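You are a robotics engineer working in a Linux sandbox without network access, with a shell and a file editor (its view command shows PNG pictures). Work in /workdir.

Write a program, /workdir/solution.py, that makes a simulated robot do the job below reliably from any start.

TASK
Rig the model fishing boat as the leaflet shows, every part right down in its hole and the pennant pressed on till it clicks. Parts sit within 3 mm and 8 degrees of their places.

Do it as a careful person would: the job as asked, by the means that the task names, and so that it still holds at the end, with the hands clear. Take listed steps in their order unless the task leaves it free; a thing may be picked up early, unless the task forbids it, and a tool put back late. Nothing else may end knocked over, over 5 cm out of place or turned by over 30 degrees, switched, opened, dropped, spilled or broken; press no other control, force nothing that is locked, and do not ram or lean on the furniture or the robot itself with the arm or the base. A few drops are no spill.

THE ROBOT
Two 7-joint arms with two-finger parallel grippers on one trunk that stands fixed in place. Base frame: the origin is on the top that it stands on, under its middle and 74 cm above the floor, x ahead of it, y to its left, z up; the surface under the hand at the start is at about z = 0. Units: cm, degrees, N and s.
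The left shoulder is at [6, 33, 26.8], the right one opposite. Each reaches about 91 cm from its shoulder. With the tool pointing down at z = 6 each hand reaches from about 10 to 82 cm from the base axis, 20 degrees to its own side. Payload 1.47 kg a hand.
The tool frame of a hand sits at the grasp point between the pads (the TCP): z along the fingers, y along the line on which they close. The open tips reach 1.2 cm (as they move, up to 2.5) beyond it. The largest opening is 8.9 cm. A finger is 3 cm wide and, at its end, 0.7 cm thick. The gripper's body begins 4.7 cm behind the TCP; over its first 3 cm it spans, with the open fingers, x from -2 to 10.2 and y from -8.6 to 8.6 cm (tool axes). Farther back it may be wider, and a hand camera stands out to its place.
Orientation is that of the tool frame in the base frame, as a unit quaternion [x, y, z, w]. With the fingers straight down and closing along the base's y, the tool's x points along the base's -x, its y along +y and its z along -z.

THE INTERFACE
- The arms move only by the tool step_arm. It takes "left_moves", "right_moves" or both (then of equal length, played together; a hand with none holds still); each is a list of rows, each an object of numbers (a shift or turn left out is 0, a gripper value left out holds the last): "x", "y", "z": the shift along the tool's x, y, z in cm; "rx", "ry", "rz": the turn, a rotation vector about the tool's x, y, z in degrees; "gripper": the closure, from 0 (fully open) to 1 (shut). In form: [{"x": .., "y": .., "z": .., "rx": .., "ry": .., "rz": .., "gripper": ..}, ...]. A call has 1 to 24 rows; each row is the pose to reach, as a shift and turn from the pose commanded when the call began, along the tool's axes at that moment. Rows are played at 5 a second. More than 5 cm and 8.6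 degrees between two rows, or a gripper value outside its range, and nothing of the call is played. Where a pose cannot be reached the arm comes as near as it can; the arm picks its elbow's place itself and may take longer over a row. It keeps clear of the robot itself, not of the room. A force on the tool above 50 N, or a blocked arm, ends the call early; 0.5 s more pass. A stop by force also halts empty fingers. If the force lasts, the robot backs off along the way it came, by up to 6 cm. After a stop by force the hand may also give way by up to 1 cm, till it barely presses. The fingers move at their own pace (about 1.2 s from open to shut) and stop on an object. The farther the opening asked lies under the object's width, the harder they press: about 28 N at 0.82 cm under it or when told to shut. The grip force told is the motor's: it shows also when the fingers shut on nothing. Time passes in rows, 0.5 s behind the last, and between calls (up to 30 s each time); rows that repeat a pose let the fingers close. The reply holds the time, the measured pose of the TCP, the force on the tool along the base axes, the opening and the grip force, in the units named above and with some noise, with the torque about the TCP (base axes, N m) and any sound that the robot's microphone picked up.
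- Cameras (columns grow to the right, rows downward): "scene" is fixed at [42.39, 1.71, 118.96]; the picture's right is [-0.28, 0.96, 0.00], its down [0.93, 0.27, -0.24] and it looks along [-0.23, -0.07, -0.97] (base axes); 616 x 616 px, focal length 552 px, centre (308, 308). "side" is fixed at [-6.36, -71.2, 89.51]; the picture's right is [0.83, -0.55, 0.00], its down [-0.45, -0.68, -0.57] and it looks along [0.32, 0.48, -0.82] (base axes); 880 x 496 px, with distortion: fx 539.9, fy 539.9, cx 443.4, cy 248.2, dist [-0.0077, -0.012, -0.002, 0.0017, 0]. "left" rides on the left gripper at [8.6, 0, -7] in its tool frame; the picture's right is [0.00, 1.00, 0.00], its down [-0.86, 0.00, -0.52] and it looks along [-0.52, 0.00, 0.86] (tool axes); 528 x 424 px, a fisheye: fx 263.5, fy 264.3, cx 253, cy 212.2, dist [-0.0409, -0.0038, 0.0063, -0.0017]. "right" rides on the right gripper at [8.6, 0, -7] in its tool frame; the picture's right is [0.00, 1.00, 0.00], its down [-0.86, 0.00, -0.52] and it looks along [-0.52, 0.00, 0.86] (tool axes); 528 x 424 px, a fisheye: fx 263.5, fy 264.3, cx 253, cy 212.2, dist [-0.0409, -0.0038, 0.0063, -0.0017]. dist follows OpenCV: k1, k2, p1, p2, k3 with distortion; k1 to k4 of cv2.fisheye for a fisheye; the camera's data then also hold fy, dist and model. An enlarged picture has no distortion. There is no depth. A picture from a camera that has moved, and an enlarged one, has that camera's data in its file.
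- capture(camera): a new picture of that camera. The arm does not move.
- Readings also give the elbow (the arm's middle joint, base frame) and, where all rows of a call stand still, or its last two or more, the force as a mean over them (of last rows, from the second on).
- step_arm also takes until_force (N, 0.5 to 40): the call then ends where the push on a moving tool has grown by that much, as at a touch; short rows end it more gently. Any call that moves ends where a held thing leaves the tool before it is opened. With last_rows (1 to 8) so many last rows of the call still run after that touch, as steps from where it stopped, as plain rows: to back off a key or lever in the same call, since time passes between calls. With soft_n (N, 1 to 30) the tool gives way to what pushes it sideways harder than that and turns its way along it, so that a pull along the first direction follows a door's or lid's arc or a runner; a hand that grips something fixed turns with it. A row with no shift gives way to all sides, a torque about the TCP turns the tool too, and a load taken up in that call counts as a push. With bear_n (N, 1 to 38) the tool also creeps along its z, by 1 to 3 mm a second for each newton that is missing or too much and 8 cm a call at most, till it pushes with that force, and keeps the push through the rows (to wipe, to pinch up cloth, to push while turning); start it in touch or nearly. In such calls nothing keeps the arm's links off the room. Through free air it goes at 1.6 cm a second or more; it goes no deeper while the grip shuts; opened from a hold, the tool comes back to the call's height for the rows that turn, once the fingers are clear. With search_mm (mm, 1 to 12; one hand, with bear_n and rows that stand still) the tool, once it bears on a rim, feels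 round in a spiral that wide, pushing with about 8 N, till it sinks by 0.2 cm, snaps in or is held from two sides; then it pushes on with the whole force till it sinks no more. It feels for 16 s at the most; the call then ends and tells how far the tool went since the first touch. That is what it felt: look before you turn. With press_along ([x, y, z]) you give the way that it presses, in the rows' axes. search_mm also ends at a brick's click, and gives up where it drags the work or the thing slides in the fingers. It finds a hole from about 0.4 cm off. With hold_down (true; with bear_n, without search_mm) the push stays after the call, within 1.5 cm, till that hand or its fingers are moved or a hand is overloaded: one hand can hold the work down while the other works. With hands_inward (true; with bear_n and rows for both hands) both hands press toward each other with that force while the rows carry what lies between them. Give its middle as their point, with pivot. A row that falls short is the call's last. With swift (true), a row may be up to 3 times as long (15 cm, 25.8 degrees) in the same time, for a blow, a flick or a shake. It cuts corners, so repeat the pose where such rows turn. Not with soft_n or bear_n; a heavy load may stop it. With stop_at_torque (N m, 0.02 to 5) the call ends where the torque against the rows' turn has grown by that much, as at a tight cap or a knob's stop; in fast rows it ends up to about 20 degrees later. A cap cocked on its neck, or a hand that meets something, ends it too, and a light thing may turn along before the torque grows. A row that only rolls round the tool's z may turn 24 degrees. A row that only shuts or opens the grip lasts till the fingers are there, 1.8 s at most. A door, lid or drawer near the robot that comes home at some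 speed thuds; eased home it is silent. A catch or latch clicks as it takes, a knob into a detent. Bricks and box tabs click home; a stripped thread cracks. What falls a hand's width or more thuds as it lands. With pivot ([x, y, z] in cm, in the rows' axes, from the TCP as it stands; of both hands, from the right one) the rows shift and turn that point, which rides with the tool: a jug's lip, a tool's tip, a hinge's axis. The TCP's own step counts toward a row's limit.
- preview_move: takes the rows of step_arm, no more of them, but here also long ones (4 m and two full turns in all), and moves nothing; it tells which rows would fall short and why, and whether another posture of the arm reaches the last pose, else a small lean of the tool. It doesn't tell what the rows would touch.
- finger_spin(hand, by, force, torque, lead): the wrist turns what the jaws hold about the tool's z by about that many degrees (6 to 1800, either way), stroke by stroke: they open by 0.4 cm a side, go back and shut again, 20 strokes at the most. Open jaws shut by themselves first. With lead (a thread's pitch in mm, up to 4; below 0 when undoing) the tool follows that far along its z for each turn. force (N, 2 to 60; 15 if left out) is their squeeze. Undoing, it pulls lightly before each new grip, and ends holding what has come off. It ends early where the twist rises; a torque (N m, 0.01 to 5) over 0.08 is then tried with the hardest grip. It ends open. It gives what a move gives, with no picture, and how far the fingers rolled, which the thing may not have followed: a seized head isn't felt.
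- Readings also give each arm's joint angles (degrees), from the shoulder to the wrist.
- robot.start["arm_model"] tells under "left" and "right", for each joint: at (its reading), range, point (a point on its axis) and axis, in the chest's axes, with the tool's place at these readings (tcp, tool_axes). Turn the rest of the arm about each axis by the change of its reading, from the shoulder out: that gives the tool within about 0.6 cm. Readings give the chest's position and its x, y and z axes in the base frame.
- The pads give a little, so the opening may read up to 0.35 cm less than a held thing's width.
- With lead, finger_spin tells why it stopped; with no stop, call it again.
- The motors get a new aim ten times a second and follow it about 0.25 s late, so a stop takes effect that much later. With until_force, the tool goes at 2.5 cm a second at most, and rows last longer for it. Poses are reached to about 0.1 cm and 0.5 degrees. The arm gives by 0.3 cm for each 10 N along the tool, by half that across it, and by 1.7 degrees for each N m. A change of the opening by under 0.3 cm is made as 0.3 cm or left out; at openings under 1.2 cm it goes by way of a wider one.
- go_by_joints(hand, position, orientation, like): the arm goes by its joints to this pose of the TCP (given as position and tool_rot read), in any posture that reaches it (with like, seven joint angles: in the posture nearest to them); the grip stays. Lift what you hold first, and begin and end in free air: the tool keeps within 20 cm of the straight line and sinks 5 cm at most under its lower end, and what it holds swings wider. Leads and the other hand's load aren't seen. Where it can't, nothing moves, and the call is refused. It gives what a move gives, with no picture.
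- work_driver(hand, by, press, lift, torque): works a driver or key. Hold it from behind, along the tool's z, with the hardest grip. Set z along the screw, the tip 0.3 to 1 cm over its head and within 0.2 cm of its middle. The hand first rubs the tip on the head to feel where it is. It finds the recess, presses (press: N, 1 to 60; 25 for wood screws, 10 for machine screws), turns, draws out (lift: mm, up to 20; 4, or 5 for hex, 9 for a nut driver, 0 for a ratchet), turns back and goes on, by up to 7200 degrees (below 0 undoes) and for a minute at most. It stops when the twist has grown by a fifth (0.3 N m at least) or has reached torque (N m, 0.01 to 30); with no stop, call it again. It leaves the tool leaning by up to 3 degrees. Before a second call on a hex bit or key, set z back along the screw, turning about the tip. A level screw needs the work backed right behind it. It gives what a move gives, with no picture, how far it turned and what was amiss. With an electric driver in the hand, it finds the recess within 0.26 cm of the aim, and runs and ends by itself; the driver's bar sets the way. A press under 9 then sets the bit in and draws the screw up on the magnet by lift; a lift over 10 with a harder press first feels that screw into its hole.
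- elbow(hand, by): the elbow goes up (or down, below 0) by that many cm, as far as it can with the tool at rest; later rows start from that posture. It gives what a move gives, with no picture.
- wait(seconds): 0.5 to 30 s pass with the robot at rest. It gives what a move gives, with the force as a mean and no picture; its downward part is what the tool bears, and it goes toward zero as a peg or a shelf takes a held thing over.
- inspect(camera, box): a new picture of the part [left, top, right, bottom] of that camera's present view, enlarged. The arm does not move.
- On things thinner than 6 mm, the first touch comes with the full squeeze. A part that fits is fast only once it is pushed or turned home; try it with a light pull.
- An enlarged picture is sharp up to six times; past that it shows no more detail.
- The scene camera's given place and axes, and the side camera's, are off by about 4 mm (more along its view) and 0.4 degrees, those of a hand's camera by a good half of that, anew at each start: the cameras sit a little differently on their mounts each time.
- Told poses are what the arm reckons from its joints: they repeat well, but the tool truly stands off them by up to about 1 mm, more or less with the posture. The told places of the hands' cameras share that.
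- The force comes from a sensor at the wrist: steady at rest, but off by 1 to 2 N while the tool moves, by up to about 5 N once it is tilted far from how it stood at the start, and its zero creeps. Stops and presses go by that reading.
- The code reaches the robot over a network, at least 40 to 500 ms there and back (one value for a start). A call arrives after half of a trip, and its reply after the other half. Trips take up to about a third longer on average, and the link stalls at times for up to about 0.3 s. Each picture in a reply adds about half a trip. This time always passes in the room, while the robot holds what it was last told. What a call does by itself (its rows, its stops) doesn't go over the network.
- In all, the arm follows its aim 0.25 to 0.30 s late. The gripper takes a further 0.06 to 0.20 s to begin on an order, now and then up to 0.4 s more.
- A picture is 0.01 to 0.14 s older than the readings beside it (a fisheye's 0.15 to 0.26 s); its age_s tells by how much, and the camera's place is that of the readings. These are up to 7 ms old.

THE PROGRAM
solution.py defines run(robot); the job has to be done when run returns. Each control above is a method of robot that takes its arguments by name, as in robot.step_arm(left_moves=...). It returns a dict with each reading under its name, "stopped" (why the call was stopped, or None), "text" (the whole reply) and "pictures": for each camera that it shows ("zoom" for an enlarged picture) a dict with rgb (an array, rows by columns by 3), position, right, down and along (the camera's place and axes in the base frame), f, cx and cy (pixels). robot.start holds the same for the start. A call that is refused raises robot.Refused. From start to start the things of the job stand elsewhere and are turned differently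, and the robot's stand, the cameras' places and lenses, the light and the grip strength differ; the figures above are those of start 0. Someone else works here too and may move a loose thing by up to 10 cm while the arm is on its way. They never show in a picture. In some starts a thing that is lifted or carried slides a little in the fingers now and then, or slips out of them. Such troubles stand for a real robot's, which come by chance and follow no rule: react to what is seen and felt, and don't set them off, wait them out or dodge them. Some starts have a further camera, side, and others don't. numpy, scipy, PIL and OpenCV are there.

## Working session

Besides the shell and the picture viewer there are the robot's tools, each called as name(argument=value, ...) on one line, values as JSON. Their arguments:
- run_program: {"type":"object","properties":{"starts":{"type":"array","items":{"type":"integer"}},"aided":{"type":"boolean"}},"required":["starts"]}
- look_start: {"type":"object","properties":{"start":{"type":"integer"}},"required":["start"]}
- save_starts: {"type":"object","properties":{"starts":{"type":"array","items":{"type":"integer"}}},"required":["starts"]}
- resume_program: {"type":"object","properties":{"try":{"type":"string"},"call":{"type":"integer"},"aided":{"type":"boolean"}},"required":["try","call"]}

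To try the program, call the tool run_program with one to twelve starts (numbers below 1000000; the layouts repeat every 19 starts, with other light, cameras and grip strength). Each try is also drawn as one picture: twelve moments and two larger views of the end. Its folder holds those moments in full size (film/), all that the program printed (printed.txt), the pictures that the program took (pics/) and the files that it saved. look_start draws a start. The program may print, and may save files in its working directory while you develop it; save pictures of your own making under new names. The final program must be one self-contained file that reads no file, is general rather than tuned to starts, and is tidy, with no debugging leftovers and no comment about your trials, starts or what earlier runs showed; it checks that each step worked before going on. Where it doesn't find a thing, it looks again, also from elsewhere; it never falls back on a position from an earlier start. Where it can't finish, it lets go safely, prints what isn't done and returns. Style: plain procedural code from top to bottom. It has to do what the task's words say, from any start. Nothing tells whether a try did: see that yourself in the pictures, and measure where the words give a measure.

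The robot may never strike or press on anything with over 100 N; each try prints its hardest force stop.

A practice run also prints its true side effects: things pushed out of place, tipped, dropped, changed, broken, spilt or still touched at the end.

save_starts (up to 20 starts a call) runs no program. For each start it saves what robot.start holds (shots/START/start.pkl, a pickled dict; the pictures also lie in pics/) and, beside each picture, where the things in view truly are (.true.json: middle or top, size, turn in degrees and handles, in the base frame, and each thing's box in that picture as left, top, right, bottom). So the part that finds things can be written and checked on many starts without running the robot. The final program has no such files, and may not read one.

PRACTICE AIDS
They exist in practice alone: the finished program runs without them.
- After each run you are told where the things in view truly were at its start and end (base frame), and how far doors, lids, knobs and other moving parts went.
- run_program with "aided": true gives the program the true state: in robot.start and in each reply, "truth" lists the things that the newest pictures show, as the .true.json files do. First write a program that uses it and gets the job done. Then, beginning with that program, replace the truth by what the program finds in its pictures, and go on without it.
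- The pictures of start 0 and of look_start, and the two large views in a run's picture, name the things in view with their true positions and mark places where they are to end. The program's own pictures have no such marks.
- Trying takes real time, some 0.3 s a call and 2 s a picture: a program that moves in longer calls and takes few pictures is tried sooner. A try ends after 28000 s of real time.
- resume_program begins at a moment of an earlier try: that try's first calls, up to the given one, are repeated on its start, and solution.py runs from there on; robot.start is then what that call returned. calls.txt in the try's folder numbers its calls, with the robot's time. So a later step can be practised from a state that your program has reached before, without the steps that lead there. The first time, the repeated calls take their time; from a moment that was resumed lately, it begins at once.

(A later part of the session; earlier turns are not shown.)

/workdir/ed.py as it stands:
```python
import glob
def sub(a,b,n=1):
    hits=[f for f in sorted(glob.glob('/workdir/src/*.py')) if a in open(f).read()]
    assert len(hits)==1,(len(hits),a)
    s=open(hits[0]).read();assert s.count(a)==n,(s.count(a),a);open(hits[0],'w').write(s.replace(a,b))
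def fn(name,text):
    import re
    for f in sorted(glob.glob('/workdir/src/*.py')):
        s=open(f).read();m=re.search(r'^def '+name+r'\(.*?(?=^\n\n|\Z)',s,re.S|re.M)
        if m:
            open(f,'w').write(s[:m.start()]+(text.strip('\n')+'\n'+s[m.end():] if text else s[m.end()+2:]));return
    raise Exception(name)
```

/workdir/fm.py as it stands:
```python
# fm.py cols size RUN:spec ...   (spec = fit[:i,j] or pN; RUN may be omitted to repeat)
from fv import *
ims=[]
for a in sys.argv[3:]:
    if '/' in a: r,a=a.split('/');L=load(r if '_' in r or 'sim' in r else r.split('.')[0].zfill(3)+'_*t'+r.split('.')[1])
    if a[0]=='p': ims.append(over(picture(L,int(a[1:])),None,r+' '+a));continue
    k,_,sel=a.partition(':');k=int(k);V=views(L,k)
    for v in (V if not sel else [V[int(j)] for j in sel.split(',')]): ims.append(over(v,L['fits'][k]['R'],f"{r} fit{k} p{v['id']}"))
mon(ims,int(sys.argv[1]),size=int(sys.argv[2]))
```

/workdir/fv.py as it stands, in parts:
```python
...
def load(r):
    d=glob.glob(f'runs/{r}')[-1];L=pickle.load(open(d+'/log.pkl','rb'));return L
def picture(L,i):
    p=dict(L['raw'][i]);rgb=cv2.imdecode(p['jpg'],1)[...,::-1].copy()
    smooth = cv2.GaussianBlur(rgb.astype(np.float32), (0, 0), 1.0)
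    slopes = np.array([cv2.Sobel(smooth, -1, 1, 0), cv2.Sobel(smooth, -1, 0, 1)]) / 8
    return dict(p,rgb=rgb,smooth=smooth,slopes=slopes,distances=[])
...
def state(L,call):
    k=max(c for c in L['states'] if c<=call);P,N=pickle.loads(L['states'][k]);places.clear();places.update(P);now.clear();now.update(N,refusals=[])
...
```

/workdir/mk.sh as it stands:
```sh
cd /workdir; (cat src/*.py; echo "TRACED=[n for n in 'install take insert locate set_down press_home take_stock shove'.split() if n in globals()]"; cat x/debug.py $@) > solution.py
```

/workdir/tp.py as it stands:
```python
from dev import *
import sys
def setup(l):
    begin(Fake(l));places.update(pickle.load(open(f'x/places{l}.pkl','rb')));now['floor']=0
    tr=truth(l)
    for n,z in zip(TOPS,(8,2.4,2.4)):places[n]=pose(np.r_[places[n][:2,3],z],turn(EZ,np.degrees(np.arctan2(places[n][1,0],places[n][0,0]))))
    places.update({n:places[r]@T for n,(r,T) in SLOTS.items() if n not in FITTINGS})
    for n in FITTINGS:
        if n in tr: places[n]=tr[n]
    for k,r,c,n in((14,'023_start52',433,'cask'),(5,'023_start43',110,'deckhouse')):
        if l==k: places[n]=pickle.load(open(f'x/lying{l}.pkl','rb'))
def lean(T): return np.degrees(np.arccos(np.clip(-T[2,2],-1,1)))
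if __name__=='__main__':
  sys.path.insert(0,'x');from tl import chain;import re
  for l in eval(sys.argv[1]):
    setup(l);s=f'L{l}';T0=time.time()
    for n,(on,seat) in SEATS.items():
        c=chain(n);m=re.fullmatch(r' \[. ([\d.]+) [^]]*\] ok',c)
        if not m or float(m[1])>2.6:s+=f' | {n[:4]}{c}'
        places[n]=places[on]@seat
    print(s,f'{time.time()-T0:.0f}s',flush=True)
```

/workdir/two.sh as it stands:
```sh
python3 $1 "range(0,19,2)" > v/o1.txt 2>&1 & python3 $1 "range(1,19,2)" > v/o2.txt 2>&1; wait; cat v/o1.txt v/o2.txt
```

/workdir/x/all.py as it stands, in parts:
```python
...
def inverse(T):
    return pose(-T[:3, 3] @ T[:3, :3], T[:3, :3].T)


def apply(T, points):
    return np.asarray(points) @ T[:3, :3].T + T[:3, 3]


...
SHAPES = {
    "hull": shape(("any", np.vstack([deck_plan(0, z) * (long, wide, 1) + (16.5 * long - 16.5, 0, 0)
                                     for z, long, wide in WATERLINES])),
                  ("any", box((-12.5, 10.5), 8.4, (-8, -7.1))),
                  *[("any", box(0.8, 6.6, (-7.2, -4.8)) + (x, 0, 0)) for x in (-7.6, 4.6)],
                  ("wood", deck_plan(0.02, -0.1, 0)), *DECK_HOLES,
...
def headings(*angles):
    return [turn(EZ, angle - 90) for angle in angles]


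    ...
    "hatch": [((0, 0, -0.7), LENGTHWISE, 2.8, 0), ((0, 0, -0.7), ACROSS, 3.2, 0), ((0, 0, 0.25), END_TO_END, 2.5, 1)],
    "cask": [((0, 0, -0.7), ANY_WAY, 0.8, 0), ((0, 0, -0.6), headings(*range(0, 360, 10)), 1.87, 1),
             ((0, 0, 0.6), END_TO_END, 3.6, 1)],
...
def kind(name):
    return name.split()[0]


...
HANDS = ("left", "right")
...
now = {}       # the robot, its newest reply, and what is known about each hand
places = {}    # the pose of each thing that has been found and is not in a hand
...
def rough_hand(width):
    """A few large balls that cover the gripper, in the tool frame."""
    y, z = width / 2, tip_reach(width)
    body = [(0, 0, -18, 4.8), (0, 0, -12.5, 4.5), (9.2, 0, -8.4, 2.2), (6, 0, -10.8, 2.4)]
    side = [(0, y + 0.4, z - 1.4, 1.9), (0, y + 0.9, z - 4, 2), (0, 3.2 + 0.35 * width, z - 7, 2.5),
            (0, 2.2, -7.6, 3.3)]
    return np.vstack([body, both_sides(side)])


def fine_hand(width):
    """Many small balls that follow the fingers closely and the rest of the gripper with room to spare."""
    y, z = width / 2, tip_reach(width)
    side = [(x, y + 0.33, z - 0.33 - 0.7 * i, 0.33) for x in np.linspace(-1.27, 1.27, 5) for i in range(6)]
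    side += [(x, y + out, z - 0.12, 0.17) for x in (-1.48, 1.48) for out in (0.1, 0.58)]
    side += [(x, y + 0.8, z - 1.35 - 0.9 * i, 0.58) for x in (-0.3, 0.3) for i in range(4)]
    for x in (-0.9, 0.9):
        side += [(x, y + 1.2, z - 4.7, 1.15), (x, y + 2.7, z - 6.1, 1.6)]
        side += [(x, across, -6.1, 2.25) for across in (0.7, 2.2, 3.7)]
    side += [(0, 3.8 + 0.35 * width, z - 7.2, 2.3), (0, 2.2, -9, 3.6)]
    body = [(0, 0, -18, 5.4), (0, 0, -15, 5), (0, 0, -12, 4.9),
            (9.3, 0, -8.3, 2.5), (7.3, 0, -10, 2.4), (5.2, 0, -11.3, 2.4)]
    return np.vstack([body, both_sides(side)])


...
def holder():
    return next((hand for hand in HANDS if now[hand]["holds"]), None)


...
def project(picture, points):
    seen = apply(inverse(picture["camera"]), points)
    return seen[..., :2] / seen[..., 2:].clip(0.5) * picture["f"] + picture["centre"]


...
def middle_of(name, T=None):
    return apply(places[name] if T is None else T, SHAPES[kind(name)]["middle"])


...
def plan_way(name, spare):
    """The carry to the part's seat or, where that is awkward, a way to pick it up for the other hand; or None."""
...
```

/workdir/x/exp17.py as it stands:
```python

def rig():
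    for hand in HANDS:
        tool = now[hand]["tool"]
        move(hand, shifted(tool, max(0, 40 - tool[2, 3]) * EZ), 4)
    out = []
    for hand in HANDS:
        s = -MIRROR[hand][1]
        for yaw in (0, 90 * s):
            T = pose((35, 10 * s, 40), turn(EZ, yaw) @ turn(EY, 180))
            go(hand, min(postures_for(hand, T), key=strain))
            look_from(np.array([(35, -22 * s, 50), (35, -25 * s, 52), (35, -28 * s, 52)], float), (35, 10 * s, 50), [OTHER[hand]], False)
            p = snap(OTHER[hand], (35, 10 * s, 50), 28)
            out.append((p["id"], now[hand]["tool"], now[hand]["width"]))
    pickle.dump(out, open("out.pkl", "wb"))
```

View /workdir/v/a.png

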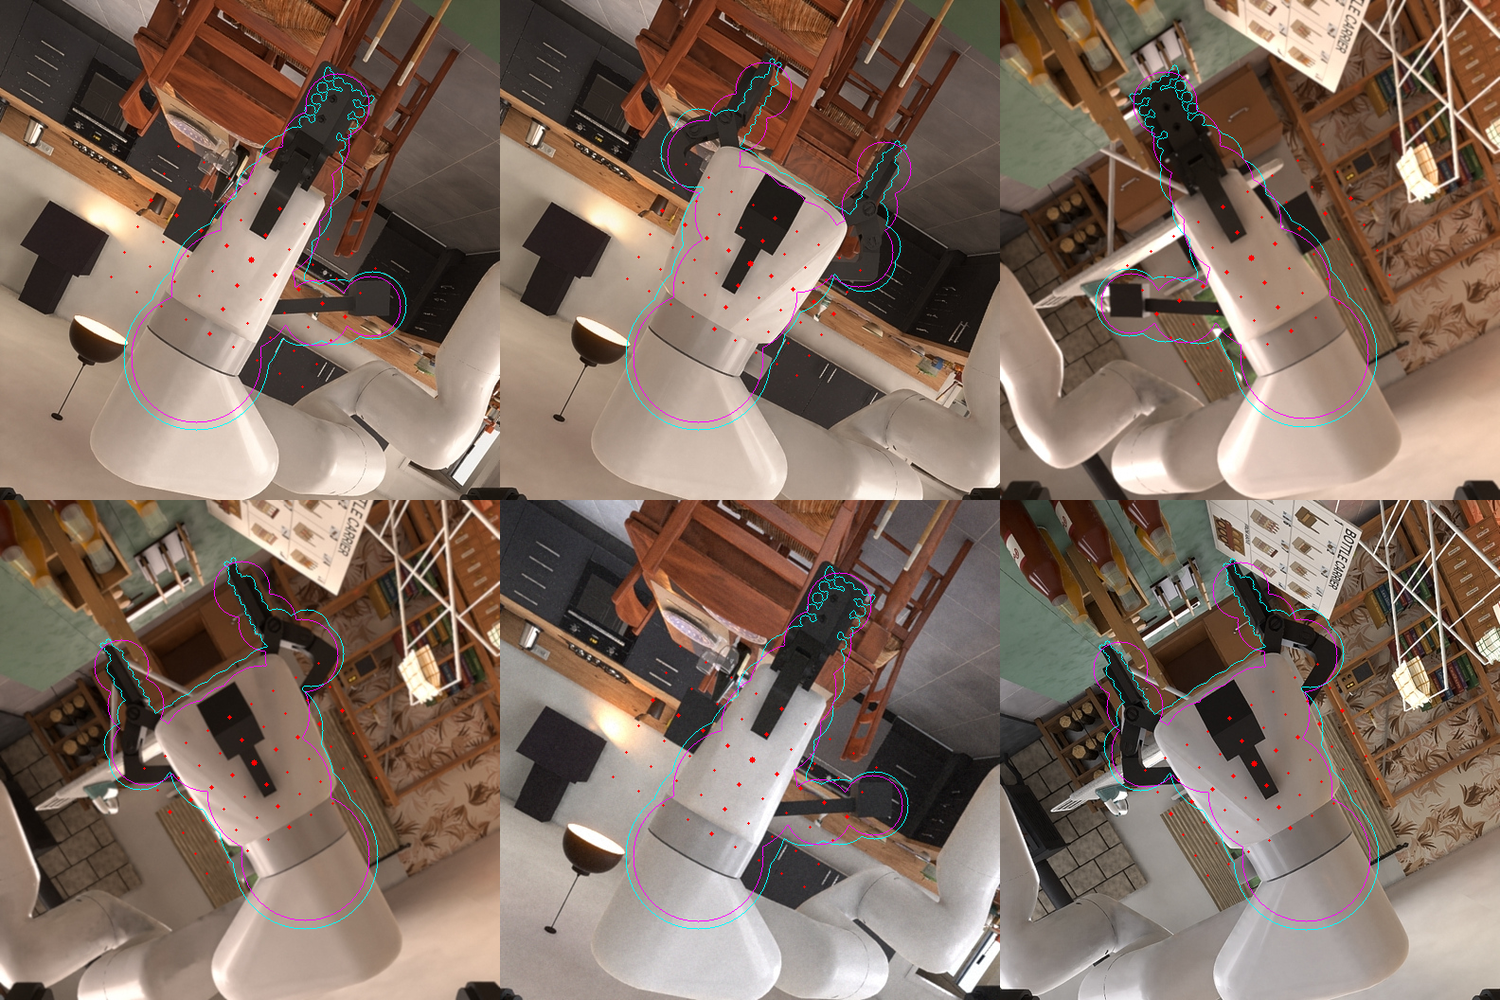

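```bash
cd /workdir && sed -i 's/(0, 90 \* s)/(0, -90 * s)/' x/exp17.py && sh mk.sh x/exp17.py
```

```text
(no output)
```

run_program(starts=[0])

```text
start 0: the program ran to its end; ended at 77 s after 41 calls; force stops 0; side effects: none; picture: runs/048_start0/film.png
truly, at the start (base frame, cm): model boat hull middle [22.3, -0.1, 4.0], turned 110.0 degrees; red mainsail middle [42.2, 29.9, 11.1], turned -112.0 degrees; white jib middle [37.3, 32.5, 8.8], turned -112.0 degrees; yellow mizzen sail middle [31.1, 31.7, 8.2], turned -112.0 degrees; fishing pole middle [29.4, 42.4, 9.8], turned -112.0 degrees; fishing pole middle [34.5, 40.3, 9.8], turned -112.0 degrees; deckhouse middle [40.3, -17.2, 1.9], turned -31.0 degrees; hatch cover middle [43.7, -27.9, 1.2], turned -31.0 degrees; windlass middle [28.1, -48.1, 1.6], turned 83.0 degrees; little cask middle [18.8, -48.9, 1.8], turned 31.0 degrees; rudder middle [25.5, 32.5, 5.1], turned -112.0 degrees; tiller middle [21.2, -26.4, 3.1], turned -112.0 degrees; blue pennant middle [18.6, -32.9, 3.4], turned -112.0 degrees; brown gift bottle middle [39.0, -54.5, 8.3], turned -76.0 degrees; brown gift bottle middle [30.5, -54.5, 8.3], turned -88.0 degrees; fittings rack middle [26.4, -32.2, 1.7], turned -112.0 degrees
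truly, at the end (base frame, cm): model boat hull middle [22.3, -0.1, 4.0], turned 110.0 degrees; red mainsail middle [42.2, 29.9, 11.1], turned -112.0 degrees; white jib middle [37.3, 32.5, 8.8], turned -112.0 degrees; yellow mizzen sail middle [31.1, 31.7, 8.2], turned -112.0 degrees; fishing pole middle [29.4, 42.4, 9.8], turned -112.0 degrees; fishing pole middle [34.5, 40.3, 9.8], turned -112.0 degrees; deckhouse middle [40.3, -17.2, 1.9], turned -31.0 degrees; hatch cover middle [43.7, -27.9, 1.2], turned -31.0 degrees; windlass middle [28.1, -48.1, 1.6], turned 83.0 degrees; little cask middle [18.8, -48.9, 1.8], turned 31.0 degrees; rudder middle [25.5, 32.5, 5.1], turned -112.0 degrees; tiller middle [21.2, -26.4, 3.1], turned -112.0 degrees; blue pennant middle [18.6, -32.9, 3.4], turned -112.0 degrees; bottle carrier middle [26.0, -82.0, 11.2], turned -90.0 degrees; yellow gift bottle middle [22.0, -63.3, 8.3], turned -100.0 degrees; yellow gift bottle middle [30.5, -63.3, 8.3], turned -88.0 degrees
```

```bash
cd /workdir && sh mk.sh; cat > x/hb.py <<'E'
from fv import *
ims=[]
Bx=np.array([(x,y,z) for x in (-5.8,-3) for y in (-1.5,1.5) for z in (-11.2,-8.2)])
for r,ks in (('047_start104',(2,)),('048_start0',(1,3))):
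    L=load(r); O=pickle.load(open(f'runs/{r}/out.pkl','rb'))
    for k in ks:
        i,T,w=O[k]; p=picture(L,i); im=cv2.resize(p['rgb'],None,fx=2,fy=2,interpolation=cv2.INTER_CUBIC)
        for u in project(p,apply(T,Bx)): cv2.circle(im,tuple((2*u).round().astype(int).tolist()),2,(255,0,0),-1)
        u=(2*project(p,apply(T,(-4,0,-9.5)))).astype(int); ims.append(im[u[1]-180:u[1]+180,u[0]-180:u[0]+180])
mon(ims,3,size=360)
E
python3 x/hb.py
```

```text
(no output)
```

View /workdir/v/a.png

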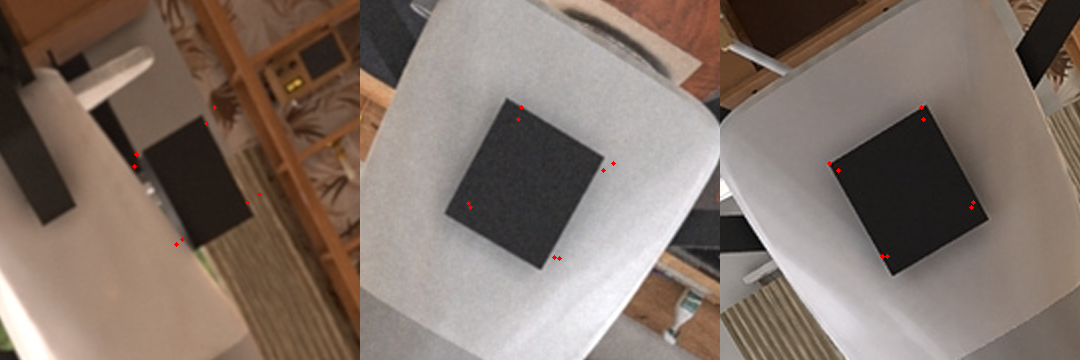

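```bash
cd /workdir && cat > /tmp/e.py <<'E'
from ed import *
sub('(9.2, 0, -8.4, 2.2), (6, 0, -10.8, 2.4)]','(9.2, 0, -8.4, 2.2), (6, 0, -10.8, 2.4), (-3.7, 0, -9.9, 2.5)]')
sub('''    side += [(0, 3.8 + 0.35 * width, z - 7.2, 2.3), (0, 2.2, -9, 3.6)]''','''    side += [(0, 3.8 + 0.35 * width, z - 7.2, 2.3), (0, 2.2, -9, 3.6), (-4.4, 0.7, -9, 1.8), (-4.4, 0.7, -10.8, 1.8)]''')
E
python3 /tmp/e.py; sh mk.sh; timeout 500 sh two.sh tp.py > /tmp/tp_new.txt; diff <(sed 's/ [0-9]*s$//' /tmp/tp_old.txt) <(sed 's/ [0-9]*s$//' /tmp/tp_new.txt); awk '/install cask/,/install windlass/' runs/045_start109/printed.txt | grep -v "go_b" | sed "s/{'until_force': \([0-9]*\)}/u\1/; s/ step//; s/stopped in row//; s/(left hand)//" | tr -s ' ' | cut -c1-130 | head -64
```

```text
1c1
< L0 | rudd [r 2.7 0/0 w3.4] ok | penn [l 2.7 15/15 w1.29] ok
---
> L0 | rudd [r 2.7 0/0 w3.4] ok | cask [r 3.0 15/15 w1.87] ok | penn [r 4.1 30/30 w1.29] ok
3c3
< L4 | rudd [r 3.6 15/15 w3.4] ok | deck [r 4.1 5 w1.6] down0.1 [l 2.2 70/15 w3.6] ok | wind [r 2.7 0/0 w3] ok
---
> L4 | rudd [l 3.8 0/0 w3.4] ok | deck [r 4.1 5 w1.6] down0.1 [l 2.2 70/15 w3.6] ok | wind [r 2.8 0/0 w3] ok
8c8
< L14 | rudd [r 3.6 45/45 w1.2] ok | cask [r 11.7 9 w1.87] down0.0 [r 5.3 0 w0.8] [l 1.3 0/0 w1.87] ok
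---
> L14 | rudd [r 3.6 45/45 w1.2] ok | cask tight [l 10.2 13 w1.87] [r 5.2 48/30 w1.87] ok
11c11
< L1 | rudd [l 4.2 15/15 w3.4] ok | deck [l 4.2 10/75 w4] ok
---
> L1 | rudd [l 4.2 15/15 w3.4] ok | deck [l 6.5 10 w4] down0.1 [l 2.5 25/60 w4] ok
13c13
< L5 | rudd [l 3.1 15/15 w3.4] ok | deck [l 6.7 20 w2.4] [r 1.7 30/15 w4] ok
---
> L5 | rudd [r 3.3 45/45 w1.2] ok | deck [l 6.7 20 w2.4] [r 2.1 60/45 w4] ok
17c17
< L13 | rudd [l 2.7 0/0 w3.4] ok
---
> L13 | rudd [l 2.7 0/0 w3.4] ok | jib [l 2.7 15/15 w0.2] ok
> install cask [767s]
> locate cask [767s]
 fit114 cask p[106] sup 0.65 d [ 0. -0. -0.] r [-0. 0. -0.]
 fit115 cask p[106] sup 0.11 d [ 0.17 -0.12 -0. ] r [0.2 0.1 0. ]
 fit116 cask p[106] sup 0.15 d [-0.15 -0.03 -0.06] r [-2.3 0.5 -0. ]
 MATCH117 cask 1 13 [0.9] [ 16.8 -31.6 0.9] up0.0 err None
 fit118 cask p[107] sup 0.65 d [-0. -0. -0.] r [ 0. -0. -0.]
 MATCH119 cask 1 1.5 [1.] [ 16.7 -31.6 0.9] up-0.0 err None
 PLAN cask left 9.9 lean 18 - w 1.87 tcp [ 0.44 -2.49 -0.24] x [-0.04 0.25 -0.97] to [0, 0, 9] 
> take cask [802s]
 #276 t466 l [14.51, -18.82, 20.77] F[-0.4, -0.2, 0.4] w3.69 
 fit120 cask p[108] sup 0.64 d [ 0.17 0.07 -0.03] r [ 0. -0. -0.8]
 #280 t474 l [17.65, -31.09, 3.36] F[0.1, -0.4, 0.1] w3.69 u6 
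 fit121 cask p[108, 109] sup 0.70 d [ 0.17 0.09 -0.04] r [ 0. -0. -1.9]
 #282 t476 l [17.77, -31.26, 3.84] F[1.1, 0.4, 5.8] w0.0 
 #283 t478 l [17.77, -31.26, 3.86] F[0.2, 0.0, 0.1] w2.81 
Trouble: the fingers have not got the cask.
 #284 t482 l [19.17, -29.97, 9.02] F[-0.3, 0.0, 0.1] w2.81 u20 
> locate cask [830s]
 fit122 cask p[110, 111, 112, 113] sup 0.54 d [-0.05 -0.1 -0.07] r [ 0. 0. -0.6]
 fit123 cask p[110, 111, 112, 113] sup 0.11 d [0.22 0.11 0. ] r [-0.3 -0.1 -0. ]
 fit124 cask p[110, 111, 112, 113] sup 0.10 d [-0.01 0.01 -0.24] r [-2.6 2. -0. ]
 fit125 cask p[110, 111, 112, 113] sup 0.55 d [-0.08 0.05 -0. ] r [ 1.4 -4.1 -3.8]
 fit126 cask p[110, 111, 112, 113] sup 0.43 d [-0.33 0.12 -0.58] r [14.6 7.6 1.7]
 fit127 cask p[110, 111, 112, 113] sup 0.32 d [0.18 0.11 0.17] r [ 4.3 11.9 -18.5]
 fit128 cask p[110, 111, 112, 113] sup 0.43 d [-0.03 -0.18 -0.71] r [ 3. 2.6 -7. ]
 MATCH129 cask 4 13 [0.9 0.7 0.9 0.8] [ 16.6 -32.2 0.7] up0.1 err None
 fit130 cask p[114, 115, 116, 117] sup 0.37 d [-0.11 -0.15 -0.17] r [ 0. 0. -3.8]
 fit131 cask p[114, 115, 116, 117] sup 0.19 d [-0.01 0.01 -0.03] r [-0. -0. 0.]
 fit132 cask p[114, 115, 116, 117] sup 0.63 d [-0.07 0.02 -0.07] r [-0.4 1.1 4.8]
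 fit133 cask p[114, 115, 116, 117] sup 0.51 d [-0.01 -0.06 0.02] r [-6.5 0.2 -2.9]
 fit134 cask p[114, 115, 116, 117] sup 0.19 d [0.01 0.03 0.12] r [-1.5 1. -7.9]
 fit135 cask p[114, 115, 116, 117] sup 0.00 d [ 0. 0. -0.] r [0. 0. 0.]
 fit136 cask p[114, 115, 116, 117] sup 0.63 d [0.05 0.09 0.01] r [1.3 2.3 1.7]
 fit137 cask p[114, 115, 116, 117] sup 0.63 d [-0.16 0.1 0.07] r [ 7.9 6.9 -4.3]
 fit138 cask p[114, 115, 116, 117] sup 0.53 d [-0.04 0.09 -0.03] r [-1.7 5.5 -3. ]
 fit139 cask p[114, 115, 116, 117] sup 0.53 d [-0.16 0.12 -0.4 ] r [19.7 5. 1.7]
 MATCH140 cask 4 1.5 [1.1 0.8 1.1 1.2] [ 16.6 -32.1 0.6] up0.1 err None
 PLAN cask right 13.1 lean 12 - w 1.87 tcp [2.31 0.41 0.4 ] x [-0. -0. -1.] to [0, 0, 9] 
> take cask [923s]
 #312 t559 r [26.81, -33.67, 22.11] F[0.2, 1.0, 0.5] w3.69 
 fit141 cask p[118] sup 0.89 d [ 0.02 0.02 -0.11] r [-0. 0.3 -0.5]
 #317 t568 r [17.49, -31.14, 6.36] F[1.4, 1.0, 1.0] w3.69 u6 ["right hand out of reach, approached as far as the arm can: row 7 (r
Trouble: the right hand has fallen short.
 #318 t570 r [17.97, -30.37, 10.78] F[1.1, 0.6, 0.7] w3.69 u20 
 PLAN cask left 12.0 lean 25 - w 1.87 tcp [ 2.49 0.44 -0.24] x [-0.25 -0.04 -0.97] to [0, 0, 9] 
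> take cask [979s]
 #319 t596 l [24.76, 77.44, 44.61] F[0.3, 0.1, -0.1] w2.81 
 fit142 cask p[119] sup 0.90 d [-0. 0.08 0.05] r [ 1.6 0.2 -0.2]
 #330 t619 l [17.65, -31.73, 3.21] F[0.2, -0.1, 0.2] w2.81 u6 
 fit143 cask p[119, 120] sup 0.92 d [-0.19 0.04 -0.1 ] r [ 1.3 1.1 -0.3]
 #332 t620 l [17.66, -31.7, 3.13] F[-0.2, 1.8, 3.0] w2.81 u6 
 #333 t622 l [17.92, -31.87, 3.68] F[2.1, 0.3, 8.7] w0.0 
 #334 t624 l [17.92, -31.85, 3.7] F[-0.6, 0.7, -0.3] w2.76 
Trouble: the fingers have not got the cask.
 #335 t628 l [21.17, -30.12, 11.2] F[0.0, 0.4, 0.2] w2.81 u20 
> locate cask [1027s]
 fit144 cask p[121, 122, 123, 124] sup 0.50 d [-0.16 -0.07 -0.08] r [ 0. -0. 0.6]
 fit145 cask p[121, 122, 123, 124] sup 0.11 d [ 0.24 0.06 -0. ] r [-0.1 -0. 0. ]
 fit146 cask p[121, 122, 123, 124] sup 0.13 d [ 0.12 0.11 -0.06] r [-0.3 1.4 -0.1]
 fit147 cask p[121, 122, 123, 124] sup 0.55 d [ 0.01 0.08 -0.01] r [-3.4 6.8 -0.1]
 fit148 cask p[121, 122, 123, 124] sup 0.58 d [-0.14 -0.12 -0.19] r [-5.8 0.4 14.9]
 fit149 cask p[121, 122, 123, 124] sup 0.45 d [ 0.05 0.34 -0.83] r [ 6.6 7.2 15.8]
 fit150 cask p[121, 122, 123, 124] sup 0.46 d [-0.19 0.15 -0.68] r [18.6 0.7 1.7]
```

```bash
cd /workdir && python3 fm.py 4 380 45.109/121 140 143 ; awk '/install cask/,/install windlass/' runs/045_start109/printed.txt | grep "PLAN\|MATCH\|^>\|Trouble" | tail -n +16| tr -s ' ' | cut -c1-130
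```

```text
Trouble: the fingers have not got the cask.
> locate cask [1027s]
 MATCH153 cask 4 13 [0.8 0.7 0.9 1. ] [ 16.4 -32.5 0.6] up0.1 err None
 MATCH165 cask 4 1.5 [0.9 0.8 1.2 1.2] [ 16.4 -32.5 0.6] up0.1 err None
 PLAN cask left 11.7 lean 10 - w 1.87 tcp [ 0.8 -2.21 -0.6 ] x [-0. 0. -1.] to [0, 0, 9] 
> take cask [1128s]
 PLAN cask right 5.6 PASS lean 14 45 w 1.87 tcp [1.31 0. 3.42] x [-0.71 0. 0.71] to [0, 0, 9] 
> take cask [1220s]
> insert right [1243s]
> install windlass [1287s]
```

View /workdir/v/a.png

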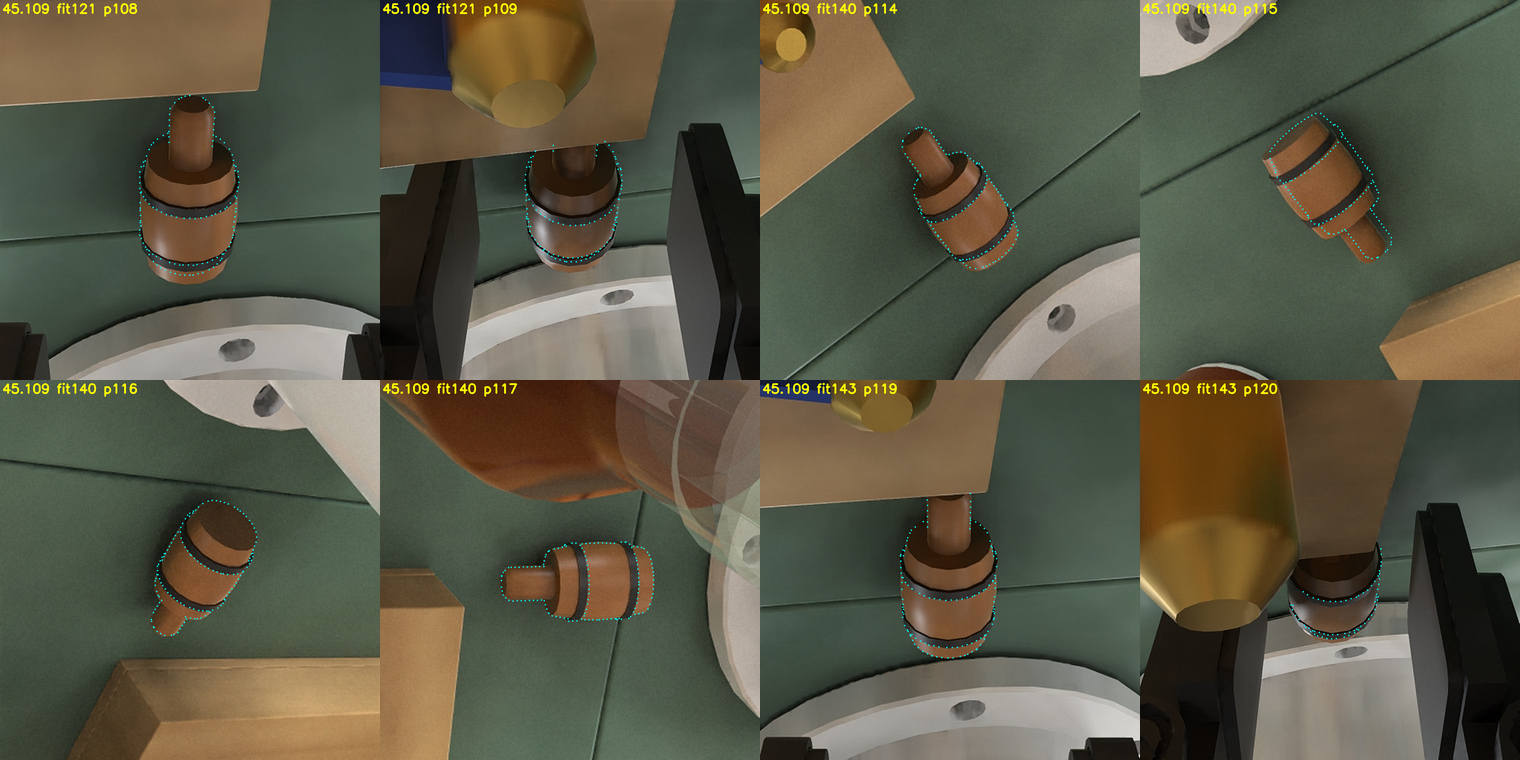

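```bash
cd /workdir && cat > /tmp/e.py <<'E'
from ed import *
sub('((0, 0, -0.6), headings(*range(0, 360, 10)), 1.87, 1)','((0, 0, 0.4), headings(*range(0, 360, 10)), 1.87, 0.5)')
E
python3 /tmp/e.py; cat > /tmp/a.py <<'E'
from fv import *
import time
for r in ('045_start109','039_start90'):
    L=load(r)
    for c in sorted(L['states']):
        state(L,c)
        if 'cask' in places and 'hatch' in now['seated'] and abs(places['cask'][2,2])<.5 and not holder() and not now['lost']:
            for h in HANDS: now[h]['tried']=[]
            t=time.time()
            for sp in (0,-0.2):
                p=plan_way('cask',sp)
                if p:
                    H=inverse(p['pick']['hold']); T=places['cask']@H; B=fine_hand(p['width']+p['slack']); C=apply(T,B[:,:3])
                    g={n:(cKDTree(apply(places[n],SHAPES[kind(n)]['crust'])).query(C)[0]-B[:,3]) for n in places if n!='cask'}
                    print(r,c,middle_of('cask').round(1),sp,p['hand'],round(p['cost'],1),p['width'],H[:3,3],H[:3,0],[(n,float(d.min().round(2)),B[d.argmin()].round(1).tolist()) for n,d in g.items() if d.min()<.6],round(time.time()-t))
                else: print(r,c,sp,None)
E
python3 /tmp/a.py
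```

```text
045_start109 275 [ 16.7 -31.6   0.9] 0 left 11.1 1.87 [ 0.44 -2.5   0.09] [-0.09  0.49 -0.87] [('bottle 1', 0.56, [0.0, 4.8, -4.6, 2.3])] 21
045_start109 275 [ 16.7 -31.6   0.9] -0.2 left 9.2 1.87 [ 0.42 -2.36  0.27] [-0.04  0.25 -0.97] [] 36
045_start109 311 [ 16.6 -32.1   0.9] 0 left 10.9 1.87 [2.49 0.44 0.76] [-0.25 -0.04 -0.97] [('bottle 1', 0.25, [0.0, 5.1, -4.7, 2.3])] 14
045_start109 311 [ 16.6 -32.1   0.9] -0.2 left 9.6 1.87 [2.49 0.44 0.76] [-0.25 -0.04 -0.97] [('bottle 1', 0.25, [0.0, 5.1, -4.7, 2.3])] 29
045_start109 318 0 None
045_start109 318 [ 16.7 -32.1   0.8] -0.2 left 10.1 1.87 [2.49 0.44 0.76] [-0.25 -0.04 -0.97] [('bottle 1', 0.23, [0.0, 5.1, -4.7, 2.3])] 28
045_start109 363 0 None
045_start109 363 [ 16.4 -32.5   0.9] -0.2 left 10.2 1.87 [ 0.8  -2.19  0.81] [-0.09  0.24 -0.97] [('bottle 1', 0.18, [0.0, 4.8, -4.6, 2.3])] 27
039_start90 217 [ 16.7 -31.7   0.9] 0 right 12.8 1.87 [ 0.44 -2.49  0.76] [-0.04  0.25 -0.97] [('bottle 2', 0.54, [0.0, 5.1, -4.7, 2.3])] 14
039_start90 217 [ 16.7 -31.7   0.9] -0.2 left 9.1 1.87 [ 0.42 -2.36  0.27] [-0.04  0.25 -0.97] [('bottle 2', 0.19, [0.0, 5.1, -4.7, 2.3])] 30
039_start90 255 0 None
039_start90 255 [ 16.5 -32.1   0.9] -0.2 left 10.2 1.87 [-1.26 -2.19  0.76] [ 0.13  0.22 -0.97] [('bottle 2', 0.02, [0.0, 5.1, -4.7, 2.3])] 29
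```

```bash
cd /workdir && sh mk.sh; rm -rf runs/04[0-8]_start*/pics runs/03[0-8]_start*/pics; df -h . | tail -1
```

```text
/dev/vda        252G  4.8G   77G   6% /
```

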